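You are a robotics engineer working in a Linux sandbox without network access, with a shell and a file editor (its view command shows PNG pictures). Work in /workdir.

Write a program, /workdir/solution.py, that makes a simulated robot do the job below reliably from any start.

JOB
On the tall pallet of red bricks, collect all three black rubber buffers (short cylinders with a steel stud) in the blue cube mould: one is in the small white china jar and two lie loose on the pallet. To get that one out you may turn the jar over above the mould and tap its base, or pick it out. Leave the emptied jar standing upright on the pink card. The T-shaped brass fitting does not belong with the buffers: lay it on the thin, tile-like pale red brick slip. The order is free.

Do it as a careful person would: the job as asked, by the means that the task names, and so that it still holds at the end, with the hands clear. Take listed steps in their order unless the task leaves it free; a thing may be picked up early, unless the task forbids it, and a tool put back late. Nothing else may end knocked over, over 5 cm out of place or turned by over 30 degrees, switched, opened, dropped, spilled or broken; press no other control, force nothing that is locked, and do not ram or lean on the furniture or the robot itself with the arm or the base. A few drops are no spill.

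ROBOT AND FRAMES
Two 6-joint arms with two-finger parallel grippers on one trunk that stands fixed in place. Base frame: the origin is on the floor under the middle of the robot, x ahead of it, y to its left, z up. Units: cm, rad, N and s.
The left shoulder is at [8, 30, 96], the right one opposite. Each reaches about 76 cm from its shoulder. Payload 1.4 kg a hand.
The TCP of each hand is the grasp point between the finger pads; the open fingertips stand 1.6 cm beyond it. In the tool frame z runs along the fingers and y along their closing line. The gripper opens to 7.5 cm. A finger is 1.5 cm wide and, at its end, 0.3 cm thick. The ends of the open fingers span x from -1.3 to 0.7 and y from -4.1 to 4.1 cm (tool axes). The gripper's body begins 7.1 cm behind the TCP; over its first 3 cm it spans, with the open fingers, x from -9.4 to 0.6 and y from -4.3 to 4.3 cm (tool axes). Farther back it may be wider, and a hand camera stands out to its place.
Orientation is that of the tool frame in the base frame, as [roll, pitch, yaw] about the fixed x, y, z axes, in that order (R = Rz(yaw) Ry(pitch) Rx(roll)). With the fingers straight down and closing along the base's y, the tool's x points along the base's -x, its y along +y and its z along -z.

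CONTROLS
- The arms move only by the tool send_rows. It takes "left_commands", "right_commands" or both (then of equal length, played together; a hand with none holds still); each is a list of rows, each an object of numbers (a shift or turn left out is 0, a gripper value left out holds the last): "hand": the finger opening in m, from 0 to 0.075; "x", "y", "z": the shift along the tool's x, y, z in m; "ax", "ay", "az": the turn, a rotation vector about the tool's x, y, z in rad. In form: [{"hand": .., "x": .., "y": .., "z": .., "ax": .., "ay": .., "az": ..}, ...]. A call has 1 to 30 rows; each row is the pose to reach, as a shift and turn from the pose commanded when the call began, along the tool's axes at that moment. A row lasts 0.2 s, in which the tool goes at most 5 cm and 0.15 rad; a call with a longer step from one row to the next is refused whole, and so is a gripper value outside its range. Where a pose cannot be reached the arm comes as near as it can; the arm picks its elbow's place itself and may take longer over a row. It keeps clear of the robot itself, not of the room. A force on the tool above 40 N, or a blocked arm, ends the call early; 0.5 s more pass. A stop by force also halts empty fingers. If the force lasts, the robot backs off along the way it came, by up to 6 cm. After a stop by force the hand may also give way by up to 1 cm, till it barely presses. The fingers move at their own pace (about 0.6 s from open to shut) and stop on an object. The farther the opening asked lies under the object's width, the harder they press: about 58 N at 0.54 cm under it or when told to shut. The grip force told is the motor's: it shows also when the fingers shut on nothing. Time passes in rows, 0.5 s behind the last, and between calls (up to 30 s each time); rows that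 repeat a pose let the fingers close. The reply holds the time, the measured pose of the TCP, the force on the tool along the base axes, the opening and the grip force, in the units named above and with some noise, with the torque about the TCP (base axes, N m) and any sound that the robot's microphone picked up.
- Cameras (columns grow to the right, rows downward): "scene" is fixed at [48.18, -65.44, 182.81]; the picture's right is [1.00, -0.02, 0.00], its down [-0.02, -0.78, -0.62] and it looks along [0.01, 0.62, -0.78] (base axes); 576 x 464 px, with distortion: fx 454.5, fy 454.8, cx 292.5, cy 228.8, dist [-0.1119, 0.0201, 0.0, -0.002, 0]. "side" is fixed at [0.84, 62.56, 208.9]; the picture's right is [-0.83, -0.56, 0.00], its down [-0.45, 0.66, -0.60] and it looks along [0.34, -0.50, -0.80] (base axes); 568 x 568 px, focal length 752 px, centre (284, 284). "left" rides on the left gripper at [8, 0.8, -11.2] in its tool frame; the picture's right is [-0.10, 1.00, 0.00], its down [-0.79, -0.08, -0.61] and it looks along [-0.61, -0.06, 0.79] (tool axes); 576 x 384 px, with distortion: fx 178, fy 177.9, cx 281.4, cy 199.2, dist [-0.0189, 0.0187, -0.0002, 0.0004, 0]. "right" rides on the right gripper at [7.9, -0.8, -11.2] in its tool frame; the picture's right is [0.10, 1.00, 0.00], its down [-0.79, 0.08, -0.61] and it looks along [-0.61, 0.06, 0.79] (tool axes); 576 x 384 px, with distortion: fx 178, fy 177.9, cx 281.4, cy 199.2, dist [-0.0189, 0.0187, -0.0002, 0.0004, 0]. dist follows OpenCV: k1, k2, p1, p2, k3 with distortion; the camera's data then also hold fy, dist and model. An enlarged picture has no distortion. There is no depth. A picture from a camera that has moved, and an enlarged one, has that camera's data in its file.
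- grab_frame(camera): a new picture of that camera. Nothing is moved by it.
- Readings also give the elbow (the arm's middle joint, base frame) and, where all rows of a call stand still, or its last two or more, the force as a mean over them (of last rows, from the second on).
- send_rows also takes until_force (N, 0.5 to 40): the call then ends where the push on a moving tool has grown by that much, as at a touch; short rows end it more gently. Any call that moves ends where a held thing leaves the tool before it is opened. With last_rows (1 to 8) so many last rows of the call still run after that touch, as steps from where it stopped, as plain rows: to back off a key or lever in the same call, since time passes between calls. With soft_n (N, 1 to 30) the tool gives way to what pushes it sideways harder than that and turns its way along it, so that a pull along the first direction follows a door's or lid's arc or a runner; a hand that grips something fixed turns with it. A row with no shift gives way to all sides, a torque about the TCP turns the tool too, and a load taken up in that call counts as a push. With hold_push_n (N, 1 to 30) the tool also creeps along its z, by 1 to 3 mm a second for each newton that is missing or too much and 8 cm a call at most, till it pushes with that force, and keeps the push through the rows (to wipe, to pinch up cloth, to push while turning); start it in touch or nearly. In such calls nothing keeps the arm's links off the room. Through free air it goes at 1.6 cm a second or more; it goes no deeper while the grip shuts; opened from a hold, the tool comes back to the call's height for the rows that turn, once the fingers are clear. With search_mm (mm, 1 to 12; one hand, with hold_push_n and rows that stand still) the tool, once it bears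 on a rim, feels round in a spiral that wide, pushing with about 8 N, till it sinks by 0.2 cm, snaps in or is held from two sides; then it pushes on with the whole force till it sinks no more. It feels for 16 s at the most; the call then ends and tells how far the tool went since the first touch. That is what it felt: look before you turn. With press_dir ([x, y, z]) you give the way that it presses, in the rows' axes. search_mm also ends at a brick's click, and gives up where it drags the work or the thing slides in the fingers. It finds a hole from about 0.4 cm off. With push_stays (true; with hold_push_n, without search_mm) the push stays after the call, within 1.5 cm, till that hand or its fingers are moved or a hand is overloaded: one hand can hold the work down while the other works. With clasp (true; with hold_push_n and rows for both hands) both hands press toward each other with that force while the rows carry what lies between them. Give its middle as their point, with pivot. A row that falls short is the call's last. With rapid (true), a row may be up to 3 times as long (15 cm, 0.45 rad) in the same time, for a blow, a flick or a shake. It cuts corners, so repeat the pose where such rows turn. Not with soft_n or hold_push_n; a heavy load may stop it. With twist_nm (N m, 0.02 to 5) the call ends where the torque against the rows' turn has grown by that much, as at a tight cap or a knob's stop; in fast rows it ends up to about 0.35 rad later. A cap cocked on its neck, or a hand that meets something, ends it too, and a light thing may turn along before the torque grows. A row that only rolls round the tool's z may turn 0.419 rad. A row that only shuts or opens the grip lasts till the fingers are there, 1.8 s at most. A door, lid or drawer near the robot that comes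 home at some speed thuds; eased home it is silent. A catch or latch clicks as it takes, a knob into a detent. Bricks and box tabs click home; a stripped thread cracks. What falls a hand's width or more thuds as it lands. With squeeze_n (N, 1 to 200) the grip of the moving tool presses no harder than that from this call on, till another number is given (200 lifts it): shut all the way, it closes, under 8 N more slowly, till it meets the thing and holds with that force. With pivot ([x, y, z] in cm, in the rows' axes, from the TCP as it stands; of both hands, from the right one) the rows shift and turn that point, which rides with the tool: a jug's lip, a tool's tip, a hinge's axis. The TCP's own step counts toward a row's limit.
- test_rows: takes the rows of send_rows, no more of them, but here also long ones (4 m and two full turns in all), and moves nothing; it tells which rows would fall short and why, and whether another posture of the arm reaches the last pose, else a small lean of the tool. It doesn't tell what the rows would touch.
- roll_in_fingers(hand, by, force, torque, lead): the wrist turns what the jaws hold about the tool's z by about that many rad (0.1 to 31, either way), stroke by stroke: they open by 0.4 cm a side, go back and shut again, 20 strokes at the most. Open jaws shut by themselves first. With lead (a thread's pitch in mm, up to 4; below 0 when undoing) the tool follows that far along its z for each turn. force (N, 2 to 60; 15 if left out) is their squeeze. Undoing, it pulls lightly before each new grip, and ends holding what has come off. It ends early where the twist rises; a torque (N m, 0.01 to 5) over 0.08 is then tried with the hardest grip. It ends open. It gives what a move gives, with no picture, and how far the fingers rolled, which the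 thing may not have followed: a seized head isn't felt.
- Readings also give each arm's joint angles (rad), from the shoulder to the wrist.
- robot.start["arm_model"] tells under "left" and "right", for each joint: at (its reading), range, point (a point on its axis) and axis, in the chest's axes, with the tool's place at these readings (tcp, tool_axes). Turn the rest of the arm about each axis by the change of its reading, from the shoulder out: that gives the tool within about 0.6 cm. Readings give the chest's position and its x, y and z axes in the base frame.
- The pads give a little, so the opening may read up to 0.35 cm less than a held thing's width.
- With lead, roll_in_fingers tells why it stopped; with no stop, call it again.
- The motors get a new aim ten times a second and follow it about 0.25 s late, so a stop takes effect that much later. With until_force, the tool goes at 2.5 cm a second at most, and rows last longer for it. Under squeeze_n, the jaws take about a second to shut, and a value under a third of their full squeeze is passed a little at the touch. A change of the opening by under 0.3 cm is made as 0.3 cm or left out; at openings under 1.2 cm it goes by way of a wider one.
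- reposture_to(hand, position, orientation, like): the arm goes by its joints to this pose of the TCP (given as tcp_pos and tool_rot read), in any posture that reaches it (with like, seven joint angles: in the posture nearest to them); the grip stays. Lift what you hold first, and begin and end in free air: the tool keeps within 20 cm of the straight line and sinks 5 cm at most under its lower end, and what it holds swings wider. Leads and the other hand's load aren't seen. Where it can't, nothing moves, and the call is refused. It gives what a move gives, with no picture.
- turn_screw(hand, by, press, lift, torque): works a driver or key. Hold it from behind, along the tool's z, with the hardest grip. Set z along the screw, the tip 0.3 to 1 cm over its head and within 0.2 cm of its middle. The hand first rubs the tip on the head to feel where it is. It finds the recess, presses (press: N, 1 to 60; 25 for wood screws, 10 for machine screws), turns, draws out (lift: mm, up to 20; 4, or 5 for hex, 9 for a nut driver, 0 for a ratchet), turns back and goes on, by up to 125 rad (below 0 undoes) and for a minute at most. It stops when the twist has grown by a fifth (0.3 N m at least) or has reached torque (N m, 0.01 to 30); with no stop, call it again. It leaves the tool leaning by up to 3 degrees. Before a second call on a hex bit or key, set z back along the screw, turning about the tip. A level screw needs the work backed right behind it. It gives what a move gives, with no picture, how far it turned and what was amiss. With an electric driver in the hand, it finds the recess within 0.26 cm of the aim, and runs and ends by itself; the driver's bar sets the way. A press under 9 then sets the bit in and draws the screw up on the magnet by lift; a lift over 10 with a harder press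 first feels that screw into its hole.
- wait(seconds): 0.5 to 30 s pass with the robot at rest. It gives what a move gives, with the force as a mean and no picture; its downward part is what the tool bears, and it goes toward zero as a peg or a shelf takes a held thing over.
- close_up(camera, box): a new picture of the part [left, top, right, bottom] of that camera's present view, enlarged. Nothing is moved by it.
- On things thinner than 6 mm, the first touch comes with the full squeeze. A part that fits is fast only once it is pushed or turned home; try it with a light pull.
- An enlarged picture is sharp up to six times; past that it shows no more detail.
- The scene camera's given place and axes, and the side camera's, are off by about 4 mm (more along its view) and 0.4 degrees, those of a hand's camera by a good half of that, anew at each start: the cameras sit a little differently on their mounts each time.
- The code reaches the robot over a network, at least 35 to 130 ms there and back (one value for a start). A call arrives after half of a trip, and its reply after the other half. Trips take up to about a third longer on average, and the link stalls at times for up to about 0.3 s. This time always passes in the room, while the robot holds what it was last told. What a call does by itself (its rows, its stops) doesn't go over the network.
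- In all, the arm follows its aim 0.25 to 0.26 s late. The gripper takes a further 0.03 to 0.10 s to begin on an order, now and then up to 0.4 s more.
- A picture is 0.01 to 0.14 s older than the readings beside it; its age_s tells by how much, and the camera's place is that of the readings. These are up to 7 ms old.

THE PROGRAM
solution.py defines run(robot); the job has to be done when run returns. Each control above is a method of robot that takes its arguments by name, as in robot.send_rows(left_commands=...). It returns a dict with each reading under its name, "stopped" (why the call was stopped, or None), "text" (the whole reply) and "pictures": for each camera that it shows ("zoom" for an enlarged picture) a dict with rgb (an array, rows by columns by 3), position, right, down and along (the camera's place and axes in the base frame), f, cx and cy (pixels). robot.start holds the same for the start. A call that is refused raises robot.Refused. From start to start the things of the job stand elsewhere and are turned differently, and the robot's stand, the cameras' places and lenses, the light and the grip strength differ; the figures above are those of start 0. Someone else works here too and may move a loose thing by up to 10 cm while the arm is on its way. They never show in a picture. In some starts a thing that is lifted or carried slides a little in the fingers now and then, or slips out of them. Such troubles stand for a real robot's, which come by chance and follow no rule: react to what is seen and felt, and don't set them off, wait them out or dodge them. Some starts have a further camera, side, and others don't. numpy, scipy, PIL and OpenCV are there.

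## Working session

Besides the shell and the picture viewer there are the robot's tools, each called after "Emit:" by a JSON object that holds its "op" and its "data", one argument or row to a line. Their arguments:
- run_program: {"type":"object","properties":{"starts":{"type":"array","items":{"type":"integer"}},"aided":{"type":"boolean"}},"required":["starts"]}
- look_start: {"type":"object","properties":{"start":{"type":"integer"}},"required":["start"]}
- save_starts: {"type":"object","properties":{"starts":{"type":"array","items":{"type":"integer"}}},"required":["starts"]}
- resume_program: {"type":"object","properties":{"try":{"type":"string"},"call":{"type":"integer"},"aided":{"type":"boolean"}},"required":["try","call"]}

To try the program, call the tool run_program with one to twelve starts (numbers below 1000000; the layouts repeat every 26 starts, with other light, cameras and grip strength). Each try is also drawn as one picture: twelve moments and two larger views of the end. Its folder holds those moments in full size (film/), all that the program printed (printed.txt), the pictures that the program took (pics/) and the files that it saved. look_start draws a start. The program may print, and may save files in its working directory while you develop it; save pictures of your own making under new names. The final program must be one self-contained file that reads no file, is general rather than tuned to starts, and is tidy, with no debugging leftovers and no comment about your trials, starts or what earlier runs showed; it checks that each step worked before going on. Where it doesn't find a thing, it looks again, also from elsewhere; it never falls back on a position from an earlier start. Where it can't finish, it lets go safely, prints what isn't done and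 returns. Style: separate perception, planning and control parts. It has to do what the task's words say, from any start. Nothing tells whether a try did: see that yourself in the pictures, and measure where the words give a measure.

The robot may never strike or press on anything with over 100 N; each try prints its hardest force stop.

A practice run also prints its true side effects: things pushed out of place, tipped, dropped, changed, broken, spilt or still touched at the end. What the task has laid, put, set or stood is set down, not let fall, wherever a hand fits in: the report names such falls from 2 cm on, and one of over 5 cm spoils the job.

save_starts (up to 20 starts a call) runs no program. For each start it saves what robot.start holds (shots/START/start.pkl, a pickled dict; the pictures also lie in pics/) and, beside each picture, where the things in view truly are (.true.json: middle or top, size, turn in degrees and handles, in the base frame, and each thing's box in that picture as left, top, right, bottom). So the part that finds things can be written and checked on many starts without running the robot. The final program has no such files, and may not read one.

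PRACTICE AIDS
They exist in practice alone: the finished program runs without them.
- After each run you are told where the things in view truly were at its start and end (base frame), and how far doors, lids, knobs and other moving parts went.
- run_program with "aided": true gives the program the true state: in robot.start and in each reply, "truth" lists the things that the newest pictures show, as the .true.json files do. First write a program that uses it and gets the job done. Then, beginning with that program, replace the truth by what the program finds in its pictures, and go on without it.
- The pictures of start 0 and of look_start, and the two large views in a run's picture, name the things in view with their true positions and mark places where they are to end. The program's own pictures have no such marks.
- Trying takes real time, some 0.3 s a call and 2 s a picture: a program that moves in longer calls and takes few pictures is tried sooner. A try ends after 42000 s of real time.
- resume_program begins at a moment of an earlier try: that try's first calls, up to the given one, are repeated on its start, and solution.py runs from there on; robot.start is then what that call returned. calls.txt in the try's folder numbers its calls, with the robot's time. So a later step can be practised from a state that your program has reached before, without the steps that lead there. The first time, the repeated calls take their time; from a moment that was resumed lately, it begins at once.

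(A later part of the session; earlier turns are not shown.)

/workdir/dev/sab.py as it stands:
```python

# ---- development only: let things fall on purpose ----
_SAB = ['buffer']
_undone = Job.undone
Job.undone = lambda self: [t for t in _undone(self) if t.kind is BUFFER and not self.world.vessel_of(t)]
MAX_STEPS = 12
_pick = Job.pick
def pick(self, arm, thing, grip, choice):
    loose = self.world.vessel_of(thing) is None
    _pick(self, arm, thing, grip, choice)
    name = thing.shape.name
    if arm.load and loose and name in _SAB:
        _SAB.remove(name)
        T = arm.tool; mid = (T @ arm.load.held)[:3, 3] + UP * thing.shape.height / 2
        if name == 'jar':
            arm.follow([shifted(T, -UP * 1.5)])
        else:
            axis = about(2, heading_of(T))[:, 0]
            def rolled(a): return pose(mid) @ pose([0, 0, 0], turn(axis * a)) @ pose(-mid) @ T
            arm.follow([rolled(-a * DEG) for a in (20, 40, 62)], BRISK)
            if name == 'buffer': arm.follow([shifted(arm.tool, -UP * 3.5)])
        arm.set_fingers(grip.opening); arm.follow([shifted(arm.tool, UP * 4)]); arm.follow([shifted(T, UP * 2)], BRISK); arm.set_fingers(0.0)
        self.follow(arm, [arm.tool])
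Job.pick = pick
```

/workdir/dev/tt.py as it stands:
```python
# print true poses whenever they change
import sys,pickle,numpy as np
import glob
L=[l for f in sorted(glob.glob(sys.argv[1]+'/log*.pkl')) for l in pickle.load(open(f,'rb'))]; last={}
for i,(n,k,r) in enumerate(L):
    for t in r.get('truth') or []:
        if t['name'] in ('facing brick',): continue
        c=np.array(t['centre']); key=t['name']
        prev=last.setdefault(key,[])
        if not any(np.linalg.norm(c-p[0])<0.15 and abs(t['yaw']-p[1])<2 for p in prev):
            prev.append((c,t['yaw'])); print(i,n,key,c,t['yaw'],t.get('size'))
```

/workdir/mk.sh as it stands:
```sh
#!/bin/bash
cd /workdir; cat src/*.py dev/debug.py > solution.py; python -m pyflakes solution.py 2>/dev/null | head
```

```bash
cd /workdir && python dev/tt.py runs/024_start146 | cut -c1-120 | tail -n +7; sed -n '/^choose/,$p' runs/024_start146/trace.txt | cut -c1-210 | head -34;  sed -n '/^choose/,$p' runs/024_start146/trace.txt | grep -v "^   \|survey\|overview" | cut -c1-190 | tail -n +12 | head -70
```

```text
0 start brass tee [54.7 -0.8 95.5] -93.0 [4.7, 3.4, 2.1]
0 start brick slip [ 66.6 -25.3 106.6] 145.0 [20.0, 11.2, 1.8]
32 send_rows brass tee [54.7 -1.  95.6] -93.0 [4.7, 3.4, 2.1]
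68 send_rows rubber buffer [46.  -1.5 96.9] -161.0 [3.9, 3.9, 4.8]
68 send_rows brass tee [49.7 -0.6 95.5] -91.0 [4.7, 3.4, 2.1]
106 send_rows rubber buffer [45.8 -1.5 96.9] -161.0 [3.9, 3.9, 4.8]
106 send_rows brass tee [49.5 -0.8 95.5] -92.0 [4.7, 3.4, 2.1]
107 send_rows brass tee [ 49.5  -0.8 104.8] -92.0 [4.7, 3.4, 2.1]
108 send_rows brass tee [ 62.4 -24.7 113.8] -83.0 [4.7, 3.4, 2.1]
112 send_rows brass tee [ 62.6 -24.7 108.5] -83.0 [4.7, 3.4, 2.1]
143 send_rows brass tee [ 53.8 -25.4 116.9] -82.0 [4.7, 3.4, 2.1]
144 send_rows brass tee [ 61.7 -25.1 114.1] -84.0 [4.7, 3.4, 2.1]
148 send_rows brass tee [ 63.6 -25.6 110.2] -86.0 [4.7, 3.4, 2.1]
152 send_rows brass tee [ 65.1 -25.7 108.6] -86.0 [4.7, 3.4, 2.1]
choose tee [54.03 -0.26 94.5 ] right 0 cost 1.1 [-12.32  49.43   0.  ]
   send 15 t=51.6 rows 13 r aim-read [ 0.04  0.19 -0.37 -0.11  0.03 -0.22] F [-7.0, -7.1, -6.0] w 6.99 0.1   
      miss [-0.1   0.19  0.15  0.01 -0.38  0.41]
#7 look r tcp [ 53.6  -0.1 105. ] err [ 0.1 -0.3 -0.8 -0.6  3.9  2.6] *tee:1.0/0.98 buf:1.0/0.68 buf:0.2/1.00 sli:0.3/0.83 [53.97 -0.26 94.5 ]
refined 0.8 0.7 [-2.17 49.23  0.  ]
   send 18 t=60.7 rows 9 r aim-read [ 0.2  -0.11  0.68  0.84 -1.11 -0.27] F [6.3, 6.4, 3.0] w 6.99 0.0   
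      miss [-0.29 -0.21 -0.74 -0.81  1.13 -0.18]
#8 look r tcp [53.6 -0.3 98.3] err [ 0.4 -0.3 -1.1 -1.4  3.5  3.1] *tee:0.4/0.93 buf:0.5/0.97 buf:1.0/0.94 [53.72 -0.3  94.5 ]
   send 21 t=63.0 rows 6 r aim-read [ 0.06 -0.03  0.35  0.56 -0.62 -0.28] F [4.7, 3.1, 1.4] w 6.99 0.1   
      miss [-0.    0.17  0.12  0.2  -0.28  0.33]
#9 look r tcp [53.4 -0.2 96.7] err [ 0.4 -0.4 -0.8 -1.1  4.   3.2] buf:0.1/0.43 buf:1.0/0.71 [53.72 -0.3  94.5 ]
at grip, off [0.07 0.05 0.34]
   send 24 t=64.1 rows 1 r aim-read [-0.04  0.01  0.44  0.57 -1.04 -0.35] F [4.8, 4.1, 1.5] w 6.99 0.0   
      miss [ 0.06 -0.02  0.14 -0.08  0.08 -0.03]
corrected, off [ 0.06 -0.02  0.14]
   send 25 t=65.9 rows 2 r aim-read [-0.03  0.02  0.59  0.47 -0.97 -0.2 ] F [4.4, 3.9, 0.6] w 4.59 59.3   
gripped 4.59
   send 26 t=68.5 rows 12 r aim-read [-0.04  0.21  2.15 -0.53  0.25  0.25] F [0.6, 0.9, -0.3] w 0.0 46.4 NOT ARRIVED stopped in row 9 (right hand): the held thing left the tool; the commanded pose is now the me
      miss [ 0.06 -0.12 -2.09  0.24 -0.4   0.14]
LOST tee [ 53.49  -0.44 103.24] 0.0
SETBACK pick it slipped out of the fingers
   send 28 t=72.1 rows 7 r aim-read [-0.07  0.11  0.08  0.44  0.05  0.08] F [-5.2, -5.1, -4.2] w 0.0 45.6   
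      miss [ 0.12 -0.05 -0.37 -0.25  0.34 -0.08]
SETBACK transfer the tee is not in its place
   send 29 t=76.1 rows 17 r aim-read [-0.09  0.08 -0.15  0.07  0.67  0.2 ] F [2.2, 2.4, 4.3] w 0.0 45.6   
      miss [-0.36  0.02  0.07 -0.13 -0.85  0.2 ]
#10 overview None None mou:1.0/0.95 jar:0.8/0.94 buf:0.3/0.88 thi:1.0/0.84 car:1.0/1.00 buf:1.0/0.97 buf:1.0/0.90 sli:1.0/0.91 tee:0.9/0.84 
   send 31 t=81.3 rows 9 l aim-read [0.31 0.14 0.32 0.23 0.09 0.26] F [-4.1, 3.5, -4.9] w 7.5 0.0   
      miss [ 0.01 -0.08 -0.44  0.01  0.26 -0.79]
#11 look l tcp [ 38.   13.2 115.5] err [-0.9  1.  -0.6 -0.1  4.   2.3] mou:0.9/0.93 jar:0.7/0.74 thi:0.4/0.72 car:0.8/0.98 buf:1.0/0.86 buf:1.0/0.82 sli:0.3/0.84 tee:0.7/0.86 
#12 survey l tcp [ 38.   13.2 115.5] err [-0.9  1.  -0.6 -0.1  4.   2.3] mou:0.9/0.93 jar:0.7/0.74 thi:0.4/0.72 car:0.8/0.98 buf:1.0/0.86 buf:1.0/0.82 sli:0.3/0.84 tee:0.7/0.86 
   send 33 t=84.4 rows 9 l aim-read [ 0.12  0.47  0.23 -0.11 -0.88  1.22] F [1.2, -0.6, 3.8] w 7.5 0.1   
      miss [-0.24  0.07  0.01  0.39  0.96  0.26]
   send 34 t=86.4 rows 7 r aim-read [-0.11  0.02  0.07  0.03  0.06  0.5 ] F [-2.1, -2.9, -1.9] w 7.47 0.1   
#11 look l tcp [ 38.   13.2 115.5] err [-0.9  1.  -0.6 -0.1  4.   2.3] mou:0.9/0.93 jar:0.7/0.74 thi:0.4/0.72 car:0.8/0.98 buf:1.0/0.86 buf:1.0/0.82 sli:0.3/0.84 tee:0.7/0.86 
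#13 look r tcp [ 41.1 -21.1 116.2] err [ 0.1 -0.4 -0.3 -0.5  2.3  2.5] mou:1.0/0.89 jar:0.7/0.80 buf:0.4/0.89 thi:1.0/0.76 buf:0.8/0.90 buf:0.6/0.87 sli:0.9/0.88 
lacking []
choose tee [50.19 -0.03 94.5 ] right 3 cost 40.9 [-3.72 43.11  0.  ]
SETBACK transfer no hand gets at the tee
choose tee [50.19 -0.03 94.5 ] right 3 cost 40.9 [-3.72 43.11  0.  ]
SETBACK transfer no hand gets at the tee
#16 look l tcp [ 38.1  13.  115.7] err [-0.9  1.  -0.7 -0.1  4.   2.4] mou:0.9/0.93 jar:0.7/0.74 thi:0.5/0.74 car:0.8/0.98 buf:1.0/0.84 buf:1.0/0.84 sli:0.3/0.77 tee:0.7/0.89 
#18 look r tcp [ 41. -21. 116.] err [ 0.1 -0.3 -0.3 -0.5  2.3  2.6] mou:1.0/0.90 jar:0.8/0.79 buf:0.4/0.91 thi:0.9/0.79 buf:0.8/0.83 buf:0.6/0.87 sli:0.8/0.89 
lacking []
choose tee [50.24 -0.   94.5 ] right 3 cost 36.6 [ 4.05 43.13  0.  ]
#20 look r tcp [ 49.4   0.  105. ] err [ 0.2 -0.4 -0.8 -1.   3.7  2.3] mou:0.3/0.86 thi:0.1/1.00 buf:0.9/0.75 buf:1.0/0.95 sli:0.4/0.75 *tee:0.6/0.96 [50.33 -0.06 94.5 ]
refined 29.8 29.2 [-0.61 42.29  0.  ]
#21 look r tcp [49.5  0.2 99.1] err [ 0.2 -0.2 -0.9 -0.9  3.5  2.6] mou:0.2/1.00 buf:0.4/0.97 buf:0.9/0.87 *tee:0.5/0.71 [50.32 -0.1  94.5 ]
#22 look r tcp [49.7 -0.2 96.3] err [ 0.1 -0.2 -1.  -0.8  3.5  2.7] mou:0.1/1.00 buf:0.4/0.85 buf:1.0/0.88 *tee:0.2/0.78 [50.37 -0.1  94.5 ]
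at grip, off [ 0.03 -0.13 -0.08]
gripped 4.59
LOST tee [ 49.62  -0.28 103.23] 0.0
SETBACK pick it slipped out of the fingers
SETBACK transfer the tee is not in its place
#24 look l tcp [ 37.7  13.1 115.7] err [-0.9  1.  -0.7 -0.1  3.9  2.3] mou:0.9/0.93 jar:0.7/0.76 thi:0.4/0.73 car:0.9/0.98 buf:1.0/0.84 buf:1.0/0.84 sli:0.3/0.85 tee:0.7/0.88 
#26 look r tcp [ 41.2 -21.  116.5] err [ 0.2 -0.3 -0.3 -0.5  2.3  2.5] mou:1.0/0.91 jar:0.7/0.80 buf:0.4/0.94 thi:1.0/0.76 buf:0.8/0.91 buf:0.6/0.87 sli:0.9/0.87 
lacking []
choose tee [50.04 -0.34 94.5 ] right 3 cost 41.3 [-7.37 43.7   0.  ]
SETBACK transfer no hand gets at the tee
choose tee [50.04 -0.34 94.5 ] right 3 cost 41.3 [-7.37 43.7   0.  ]
SETBACK transfer no hand gets at the tee
#29 look l tcp [ 37.6  13.2 115.8] err [-0.9  1.  -0.7 -0.   3.9  2.4] mou:0.9/0.93 jar:0.7/0.81 thi:0.5/0.76 car:0.9/0.98 buf:1.0/0.85 buf:1.0/0.82 sli:0.3/0.71 tee:0.8/0.91 
#31 look r tcp [ 41.1 -20.9 116.1] err [ 0.2 -0.4 -0.3 -0.4  2.4  2.6] mou:1.0/0.90 jar:0.8/0.82 buf:0.4/0.89 thi:1.0/0.78 buf:0.8/0.85 buf:0.6/0.87 sli:0.9/0.86 tee:0.0/0.00 
lacking []
choose tee [50.06 -0.28 94.5 ] right 3 cost 36.5 [ 3.97 42.88  0.01]
#33 look r tcp [ 49.6  -0.5 105.4] err [ 0.2 -0.5 -0.8 -0.5  3.7  2.2] mou:0.3/0.75 thi:0.1/0.22 buf:1.0/0.67 buf:0.8/0.95 sli:0.6/0.70 *tee:0.6/0.96 [50.14 -0.33 94.5 ]
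refined 32.3 31.6 [ 2.77 42.22  0.  ]
#34 look r tcp [49.2 -0.2 98.5] err [ 0.2 -0.5 -0.9 -0.8  3.6  2.3] mou:0.3/1.00 buf:0.2/0.89 buf:1.0/0.85 *tee:0.4/0.71 [50.17 -0.37 94.5 ]
#35 look r tcp [49.3 -0.2 96.5] err [ 0.2 -0.3 -1.  -0.6  3.7  2.5] mou:0.1/1.00 buf:0.2/0.86 buf:1.0/0.88 *tee:0.3/0.93 [50.16 -0.39 94.5 ]
at grip, off [-0.09  0.15  0.03]
gripped 4.6
release cost 0.6 [ 0.74  0.05  0.27 12.01  2.78  0.    0.7   0.35]
held [ 0.11  0.1   0.08 -3.81  4.54  2.52] 4.6
#36 look r tcp [ 62.2 -24.7 114.7] err [ 0.7  0.1 -0.9 -1.1  2.1  2.3] *sli:1.0/0.84 [ 67.06 -25.01 105.7 ]
release cost 0.4 [ 0.7   0.08  4.48  7.61 -1.08  0.    0.69  0.43]
LOST tee [ 62.67 -24.63 114.4 ] 0.0
SETBACK place it slipped out of the fingers
SETBACK transfer the tee is not in its place
#38 look l tcp [ 37.7  13.1 115.6] err [-0.9  1.  -0.7 -0.   3.8  2.3] mou:0.9/0.93 jar:0.7/0.76 thi:0.5/0.76 car:0.9/0.98 buf:1.0/0.86 buf:1.0/0.90 sli:0.3/0.73 
#40 look r tcp [ 40.7 -21.7 116.6] err [ 0.2 -0.2 -0.3 -0.4  2.3  2.5] mou:1.0/0.86 jar:0.8/0.82 buf:0.4/0.87 thi:1.0/0.76 buf:0.8/0.82 buf:0.6/0.87 sli:0.8/0.83 tee:0.3/0.50 
lacking []
choose tee [ 62.16 -24.43 107.5 ] right 12 cost 5.7 [ 4.44 62.36  0.21]
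#42 look r tcp [ 51.2 -23.5 118. ] err [ 0.2  0.  -0.3 -0.4  3.8  2.1] thi:1.0/0.74 sli:1.0/0.79 *tee:1.0/0.99 [ 63.86 -24.35 107.5 ]
SETBACK pick it has been moved
SETBACK transfer the tee is not in its place
choose tee [ 63.86 -24.35 107.5 ] right 1 cost 0.5 [ 1.52 56.9   0.  ]
#43 look r tcp [ 54.2 -25.1 117.6] err [ 0.3  0.2 -0.6 -1.3  2.7  2.4] thi:0.4/0.81 sli:1.0/0.93 *tee:1.0/0.95 [ 63.66 -24.32 107.5 ]
refined 0.3 0.3 [-3.22 56.93  0.02]
#44 look r tcp [ 59.6 -24.9 111.9] err [ 0.2 -0.  -0.7 -1.3  2.5  2.1] thi:0.1/0.50 sli:0.9/0.88 *tee:1.0/0.95 [ 63.72 -24.33 107.5 ]
#45 look r tcp [ 63.3 -24.4 109.5] err [ 0.3 -0.1 -0.8 -1.2  2.6  2.4] sli:0.6/0.84 *tee:0.9/0.97 [ 63.83 -24.25 107.5 ]
at grip, off [ 0.23 -0.03  0.3 ]
corrected, off [-0.04 -0.09  0.03]
gripped 4.59
release cost 0.0 [ 0.36  0.02  0.72  0.54 -0.45  0.    0.7   0.  ]
held [ 0.04  0.36  0.   -6.16  0.61 -2.29] 4.59
#46 look r tcp [ 62.3 -24.8 114.7] err [ 0.4  0.  -0.8 -1.3  2.7  2.2] *sli:1.0/0.83 [ 66.8  -24.89 105.7 ]
release cost 0.0 [ 0.21  0.04 -1.57  0.07 -0.08  0.    0.69  0.  ]
held [ 0.02 -0.02  0.02 -2.15  1.03 -0.77] 4.59
#47 look r tcp [ 64.3 -25.2 110.8] err [ 0.5  0.2 -0.9 -1.   2.4  2.2] *sli:1.0/0.86 [ 66.74 -25.   105.7 ]
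at release, off [-0.   -0.02 -0.09] 4.59
#48 look r tcp [ 61.3 -25.8 116.5] err [ 0.4  0.1 -0.7 -1.5  3.   2.3] thi:0.1/0.89 sli:0.9/0.95 *tee:1.0/0.96 [ 66.15 -25.26 107.5 ]
#50 look l tcp [ 37.5  13.  115.5] err [-0.9  1.  -0.7 -0.1  3.9  2.3] mou:0.9/0.93 jar:0.7/0.77 thi:0.5/0.74 car:0.9/0.98 buf:1.0/0.84 buf:1.0/0.89 sli:0.2/0.88 
#52 look r tcp [ 40.8 -21.7 116.3] err [ 0.2 -0.3 -0.3 -0.5  2.3  2.6] mou:1.0/0.90 jar:0.8/0.84 buf:0.4/0.86 thi:1.0/0.74 buf:0.7/0.88 buf:0.6/0.86 sli:0.8/0.84 tee:0.3/0.10 
lacking []
```

```bash
cd /workdir && ./mk.sh; cat dev/sab.py >> solution.py
```

```text
(no output)
```

Emit:
{"op": "run_program", "data": {
  "starts": [8,147],
  "aided": true
}}

```text
start 8: the program ran to its end; ended at 247 s after 94 calls; force stops 0; side effects: none; picture: runs/025_start8/film.png
truly, at the start (base frame, cm): rubber buffer middle [49.3, -11.4, 97.7], turned 94.0 degrees; empty cube mould middle [46.9, 5.7, 99.9], turned 9.0 degrees; rubber buffer middle [44.7, 26.7, 96.9], turned 91.0 degrees; rubber buffer middle [52.2, 25.9, 96.9], turned -72.0 degrees; sugar bowl middle [49.3, -11.4, 97.7], turned 94.0 degrees; index card middle [48.7, -25.0, 94.6], turned -66.0 degrees; brass tee middle [45.5, 17.7, 95.5], turned 101.0 degrees; brick slip middle [68.6, -1.5, 106.6], turned 156.0 degrees; facing brick middle [67.1, 14.0, 100.0], turned -176.0 degrees; facing brick middle [69.6, -25.5, 100.0], turned -176.0 degrees; facing brick middle [70.5, -32.1, 100.1], turned -176.0 degrees; facing brick middle [69.1, -19.0, 100.1], turned -176.0 degrees; facing brick middle [67.2, 7.3, 100.0], turned -176.0 degrees; facing brick middle [70.6, -38.7, 100.1], turned -176.0 degrees; facing brick middle [68.9, -12.4, 100.1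], turned -176.0 degrees
truly, at the end (base frame, cm): rubber buffer middle [49.3, -11.4, 97.7], turned 94.0 degrees; empty cube mould middle [46.9, 5.5, 99.9], turned 8.0 degrees; rubber buffer middle [50.0, 4.4, 97.3], turned 15.0 degrees; rubber buffer middle [45.4, 2.5, 97.3], turned -76.0 degrees; sugar bowl middle [49.3, -11.4, 97.7], turned 94.0 degrees; index card middle [48.7, -25.0, 94.6], turned -66.0 degrees; brass tee middle [45.5, 17.7, 95.5], turned 101.0 degrees; brick slip middle [68.6, -1.5, 106.6], turned 156.0 degrees; facing brick middle [69.4, -18.5, 108.5], turned -174.0 degrees; facing brick middle [70.5, -32.1, 100.1], turned -176.0 degrees; facing brick middle [70.6, -38.7, 100.1], turned -176.0 degrees; facing brick middle [69.6, -25.5, 100.0], turned -176.0 degrees; facing brick middle [67.1, 14.0, 100.0], turned -176.0 degrees; facing brick middle [69.1, -19.0, 100.1], turned -176.0 degrees; facing brick middle [71.3, -45.3, 100.1], turned -176.0 degrees
pick: it slipped out of the fingers
transfer: the buffer is not in its place
Done.

start 147: the program ran to its end; ended at 267 s after 94 calls; force stops 0; side effects: none; picture: runs/025_start147/film.png
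truly, at the start (base frame, cm): rubber buffer middle [48.6, -19.9, 97.7], turned 96.0 degrees; empty cube mould middle [46.5, -5.0, 99.9], turned 96.0 degrees; rubber buffer middle [41.8, 14.6, 96.9], turned 21.0 degrees; rubber buffer middle [60.7, 19.4, 96.9], turned -13.0 degrees; sugar bowl middle [48.6, -19.9, 97.7], turned 96.0 degrees; index card middle [47.9, -40.1, 94.6], turned 94.0 degrees; brass tee middle [47.8, 4.4, 95.5], turned 178.0 degrees; brick slip middle [67.6, -9.3, 106.6], turned 158.0 degrees; facing brick middle [65.6, 6.1, 100.0], turned -174.0 degrees; facing brick middle [68.6, -26.9, 100.1], turned -174.0 degrees; facing brick middle [69.3, -33.3, 100.0], turned -174.0 degrees; facing brick middle [68.2, -20.2, 100.1], turned -174.0 degrees; facing brick middle [67.3, -13.7, 100.1], turned -174.0 degrees; facing brick middle [65.9, -0.6, 100.0], turned -174.0 degrees; facing brick middle [70.3, -39.9, 100.1], turned -174.0 degrees; facing brick middle [68.8, -26.3, 108.5], turned -172.0 degrees
truly, at the end (base frame, cm): rubber buffer middle [48.6, -19.9, 97.7], turned 96.0 degrees; empty cube mould middle [46.5, -5.0, 99.9], turned 96.0 degrees; rubber buffer middle [45.3, -7.2, 97.7], turned 93.0 degrees; rubber buffer middle [49.6, -6.8, 97.7], turned -47.0 degrees; sugar bowl middle [48.6, -19.9, 97.7], turned 96.0 degrees; index card middle [47.9, -40.1, 94.6], turned 94.0 degrees; brass tee middle [47.8, 4.4, 95.5], turned 178.0 degrees; brick slip middle [67.6, -9.3, 106.6], turned 158.0 degrees; facing brick middle [68.8, -26.3, 108.5], turned -172.0 degrees; facing brick middle [68.6, -26.9, 100.1], turned -174.0 degrees; facing brick middle [69.3, -33.3, 100.0], turned -174.0 degrees; facing brick middle [68.2, -20.2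, 100.1], turned -174.0 degrees; facing brick middle [70.3, -39.9, 100.1], turned -174.0 degrees
pick: it slipped out of the fingers
transfer: the buffer is not in its place
Done.
```

```bash
cd /workdir && python dev/sm.py 025; grep -h "^choose" runs/025_*/trace.txt; cat src/10_geometry.py src/40_kinematics.py; sed -n 200,300p src/20_models.py
```

```text
== 025_start147 t [267.3] pick: it slipped out of the fingers | transfer: the buffer is not in its place | Done.
   STOCK[] buf/r0 c3.2 <<LOST buffer [ 41.43  14.97 110.52] 0.0>> <<SETBACK pick it slipped out of the fingers>> <<SETBACK transfer the buffer is not in its place>> STOCK[] buf/r0 c11.5 r11.5 r11.2 buf/l0 c6.9 r6.4 r6.6 STOCK[]
== 025_start8 t [247.1] pick: it slipped out of the fingers | transfer: the buffer is not in its place | Done.
   STOCK[] buf/l0 c2.9 <<LOST buffer [ 44.12  26.67 109.82] 0.0>> <<SETBACK pick it slipped out of the fingers>> <<SETBACK transfer the buffer is not in its place>> STOCK[] buf/l2 c12.0 r10.6 r10.6 buf/l0 c4.4 r7.0 r6.9 STOCK[]
choose buffer [42.43 16.18 94.5 ] right 0 cost 3.2 [-1.05 35.74  2.01]
choose buffer1 [47.38 15.2  94.5 ] right 0 cost 11.5 [-9.43 46.66  1.42]
choose buffer [61.27 20.71 94.5 ] left 0 cost 6.9 [-6.06 54.74  0.5 ]
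choose buffer [44.81 26.83 94.5 ] left 0 cost 2.9 [ 1.87 36.97  0.07]
choose buffer1 [43.81 22.33 94.5 ] left 2 cost 12.0 [-9.   18.54  2.04]
choose buffer [52.17 26.01 94.5 ] left 0 cost 4.4 [ 1.49 35.58  0.  ]
"""Collect three rubber buffers in the cube mould, stand the emptied jar on the
card and lay the brass tee on the brick slip.

Parts: geometry, models, perception, planning, control, and the job itself.
Lengths are in cm, angles in rad, poses are 4 x 4 matrices in the base frame.
"""
import copy
import itertools
from dataclasses import dataclass, field, replace
from functools import reduce

import cv2
import numpy as np
from scipy.spatial.transform import Rotation

# =============================================================================
# Geometry
# =============================================================================

UP = np.array([0.0, 0.0, 1.0])
DEG = np.pi / 180


def unit(v):
    v = np.asarray(v, float)
    return v / np.maximum(np.linalg.norm(v, axis=-1, keepdims=True), 1e-9)


def turn(vector):
    return Rotation.from_rotvec(vector).as_matrix()


def turn_of(matrix):
    return Rotation.from_matrix(matrix).as_rotvec()


def pose(position, axes=np.eye(3)):
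    position = np.asarray(position, float)
    T = np.zeros(np.broadcast_shapes(position.shape[:-1], axes.shape[:-2]) + (4, 4))
    T[..., :3, :3], T[..., :3, 3], T[..., 3, 3] = axes, position, 1.0
    return T


def flat_pose(x, y, z, yaw=0.0):
    return pose([x, y, z], about(2, yaw))


def inverse(T):
    back = np.swapaxes(T[..., :3, :3], -1, -2)
    return pose(-(back @ T[..., :3, 3:])[..., 0], back)


def apply(T, points):
    """Points (n x 3) moved by one pose, or by each of many."""
    return points @ np.swapaxes(T[..., :3, :3], -1, -2) + T[..., None, :3, 3]


def shifted(T, shift):
    return pose(T[..., :3, 3] + shift, T[..., :3, :3])


def nudged(T, change):
    """The pose shifted by change[:3] and turned about its origin by change[3:]."""
    return pose(T[:3, 3] + change[:3], turn(change[3:]) @ T[:3, :3])


def difference(T, origin):
    """The change by which nudged() turns the origin pose into T."""
    return np.r_[T[:3, 3] - origin[:3, 3], turn_of(T[:3, :3] @ origin[:3, :3].T)]


def yaw_of(T):
    return np.arctan2(T[..., 1, 0], T[..., 0, 0])


def about(axis, angles):
    """Turns about the x (0), y (1) or z (2) axis."""
    angles = np.asarray(angles, float)
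    i, j = (axis + 1) % 3, (axis + 2) % 3
    R = np.zeros(angles.shape + (3, 3))
    R[..., axis, axis] = 1
    R[..., i, i] = R[..., j, j] = np.cos(angles)
    R[..., j, i] = np.sin(angles)
    R[..., i, j] = -R[..., j, i]
    return R


def rotate(R, vectors):
    return (R @ np.asarray(vectors, float)[..., None])[..., 0]


def search(cost, low, high, count=120, rounds=12, near=None):
    """The cheapest point found in a box, and its cost, by differential evolution."""
    rng = np.random.default_rng(0)
    low, high = np.asarray(low, float), np.asarray(high, float)
    trials = rng.uniform(low, high, (6 * count, len(low)))
    if near is not None:
        trials = near + (trials - near) * np.linspace(0, 0.6, len(trials))[:, None]
    best, costs = trials[:0], np.zeros(0)
    for _ in range(rounds):
        trials, costs = np.r_[best, trials], np.r_[costs, cost(trials)]
        order = np.argsort(costs)[:count // 5]
        best, costs = trials[order], costs[order]
        a, b, c = rng.integers(len(best), size=(3, count))
        trials = np.clip(best[np.minimum(a, b)] + rng.uniform(0.3, 0.9, (count, 1)) * (best[b] - best[c])
                         + rng.normal(0, 0.01, (count, len(low))) * (high - low), low, high)
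    return best[0], costs[0]


def lathe(profile, count=32):
    """Points of a solid of revolution about z from its (radius, height) pairs."""
    a = np.linspace(0, 2 * np.pi, count, endpoint=False)
    return np.concatenate([np.c_[r * np.cos(a), r * np.sin(a), np.full(count, z)]
                           for r, z in profile])


def slab(half_x, half_y, heights, corner=0.0):
    """Points of an upright box with rounded corners."""
    ring = []
    for k, (sx, sy) in enumerate([(1, 1), (-1, 1), (-1, -1), (1, -1)]):
        for a in (k + np.linspace(0, 1, 4 if corner else 1)) * np.pi / 2:
            ring.append([sx * (half_x - corner) + corner * np.cos(a),
                         sy * (half_y - corner) + corner * np.sin(a)])
    return np.array([[x, y, z] for z in heights for x, y in ring])


def _depth(*excess):
    outside = np.sqrt(sum(np.maximum(e, 0) ** 2 for e in excess))
    return np.where(outside > 0, outside, reduce(np.maximum, excess))


def box_distance(p, half_x, half_y, low, high):
    """Signed distance of points from an upright box about the z axis."""
    return _depth(np.abs(p[..., 0]) - half_x, np.abs(p[..., 1]) - half_y,
                  np.maximum(low - p[..., 2], p[..., 2] - high))


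def cylinder_distance(p, radius, low, high):
    return _depth(np.hypot(p[..., 0], p[..., 1]) - radius,
                  np.maximum(low - p[..., 2], p[..., 2] - high))


# =============================================================================
# Kinematics
# =============================================================================

def tool_axes(heading, tilt):
    """The fingers point down, tilted up toward the heading, and close level across it."""
    return about(2, heading) @ about(1, np.pi - np.asarray(tilt))


class Kinematics:
    """One arm: base turn, shoulder, elbow, wrist pitch, wrist yaw and roll."""

    def __init__(self, model, chest):
        self.used = [i for i, (low, high) in enumerate(model['range']) if high > low]
        self.limits, at, points, axes = (np.array(model[key])[self.used]
                                         for key in ('range', 'at', 'point', 'axis'))
        T, joints = np.eye(4), []
        for point, axis, change in zip(points + chest, unit(axes), [0, 0, 0, 0, np.pi / 2, 0] - at):
            R = turn(axis * change)
            T = T @ pose(point - R @ point, R)
            joints.append(apply(T, point[None])[0])
        base, shoulder, elbow, wrist, knuckle, roll = joints
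        self.sign = np.sign(axes[0, 2])
        self.base = np.r_[base[:2], shoulder[2]]
        self.offset, self.upper = shoulder[0] - base[0], elbow[2] - shoulder[2]
        self.fore, self.link = np.linalg.norm(wrist - elbow), knuckle[2] - wrist[2]
        self.crook = np.arctan2(elbow[0] - wrist[0], wrist[2] - elbow[2])
        self.hand = apply(T, np.array([model['tcp']]) + chest)[0] - np.r_[roll[:2], knuckle[2]]

    def bearing(self, points):
        return np.arctan2(points[..., 1] - self.base[1], points[..., 0] - self.base[0])

    def joints(self, tools):
        """Joint angles for tool poses, with the elbow never quite straight, and how much stretch is left."""
        R = tools[..., :3, :3]
        knuckle = tools[..., :3, 3] - R @ self.hand
        yaw = self.bearing(knuckle)
        M = about(2, -yaw) @ R
        pitch = np.arctan2(M[..., 0, 2], M[..., 2, 2]) % (2 * np.pi)
        side = -np.arcsin(np.clip(M[..., 1, 2], -1, 1))
        roll = np.arctan2(M[..., 1, 0], M[..., 1, 1])
        out = np.linalg.norm((knuckle - self.base)[..., :2], axis=-1) - self.offset - self.link * np.sin(pitch)
        up = knuckle[..., 2] - self.base[2] - self.link * np.cos(pitch)
        span = np.hypot(out, up)
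        bend = np.arccos(np.clip((span ** 2 - self.upper ** 2 - self.fore ** 2)
                                 / (2 * self.upper * self.fore), -1, 0.988))
        shoulder = np.arctan2(out, up) - np.arctan2(self.fore * np.sin(bend),
                                                    self.upper + self.fore * np.cos(bend))
        elbow = bend + self.crook
        angles = [self.sign * yaw, shoulder, elbow, pitch - shoulder - elbow,
                  np.pi / 2 + self.sign * side, self.sign * roll]
        return np.stack(angles, -1), self.upper + self.fore - span

    def place(self, angles):
        """Tool poses for joint angles, and the places of shoulder, elbow, wrist and knuckle."""
        yaw, shoulder, elbow, wrist, side, roll = np.moveaxis(angles, -1, 0)
        swing, pitch = about(2, self.sign * yaw), shoulder + elbow + wrist
        chain = [self.base + swing[..., 0] * self.offset]
        for length, lean in ((self.upper, shoulder), (self.fore, shoulder + elbow - self.crook),
                             (self.link, pitch)):
            chain.append(chain[-1] + (swing @ about(1, lean))[..., 2] * length)
        R = swing @ about(1, pitch) @ about(0, self.sign * (side - np.pi / 2)) @ about(2, self.sign * roll)
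        return pose(chain[-1] + R @ self.hand, R), np.stack(chain, -2)

    def nearest(self, angles):
        """Tool poses for joint angles, as far as the joints' ranges allow."""
        return self.place(np.clip(angles, self.limits[:, 0] + 0.02, self.limits[:, 1] - 0.02))[0]

    def strain(self, tools):
        """0 for poses well within reach, 1 at its end, more beyond."""
        angles, slack = self.joints(tools)
        room = np.minimum(angles - self.limits[:, 0], self.limits[:, 1] - angles).min(-1)
        return np.maximum(0, np.maximum(1 - slack / 1.6, 1 - room / (9 * DEG)))


                       for x in (FINGER_EDGE + 0.1, edge) for y in (-0.15, thick + 0.15)])
    finger[:, 1] += opening / 2
    finger[:, 2] += 0.15
    body = np.r_[slab(5.2, 4.8, [-8.8, -6.8]), lathe([(3.0, -14.0)], 12)] + [HAND_AXIS, 0, 0]
    return [finger, finger * [1, -1, 1], body]


def finger_points(opening):
    """Points on the edges and faces of both fingers (tool frame)."""
    heights = np.r_[np.arange(1.6, -6.0, -0.6), -7.0]
    edges, thicks = (np.interp(-heights, -FINGER_SECTIONS[:, 0], FINGER_SECTIONS[:, k]) for k in (1, 2))
    finger = np.array([[x, opening / 2 + y, z] for z, edge, thick in zip(heights, edges, thicks)
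                       for x, y in ((FINGER_EDGE, thick), (edge, thick), (FINGER_EDGE, 0), (edge, 0),
                                    ((FINGER_EDGE + edge) / 2, thick))])
    return np.r_[finger, finger * [1, -1, 1]]


def finger_outline(opening):
    """Points of both fingers' outline as their hand's camera sees it (tool frame), and which way is out."""
    inner = [(-0.5, 0.03, 1.4), (-1.0, 0.06, 1.1), (-3.2, 0.1, -1.55)]
    outer = [(0.55, 0.39, 1.4), (0.55, 0.82, -1.0), (0.55, 1.7, -3.1)]
    edges = [np.r_[np.linspace(a, b, 6, endpoint=False), np.linspace(b, c, 8)] for a, b, c in (inner, outer)]
    points, outward = np.concatenate(edges) + [0, opening / 2, 0], np.repeat([[0, -1, 0], [0, 1, 0]], 14, 0)
    return np.r_[points, points * [1, -1, 1]], np.r_[outward, -outward]


# Balls (x, y, z, radius) that fill the hand's rail, motors, camera stalk and camera.
HAND_BALLS = np.array(
    [[x, y, -7.9, 0.95] for x in np.linspace(-8.6, -0.2, 7) for y in np.linspace(-3.5, 3.5, 6)
     if abs(x - HAND_AXIS) > 4 or abs(y) > 3]
    + [[HAND_AXIS, 0, z, 3.0] for z in (-11.0, -13.5, -16.0, -18.5)] + [[-9.0, 0, -16.6, 3.2]]
    + [[x, 0, -12.1, 1.0] for x in np.arange(-1, 7.5, 1.2)]
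    + [[8.7, y, -12.1, 1.6] for y in (-0.8, 0.8)])
LINK_RADIUS = 3.8
```

```bash
cd /workdir; ./mk.sh
```

```text
(no output)
```

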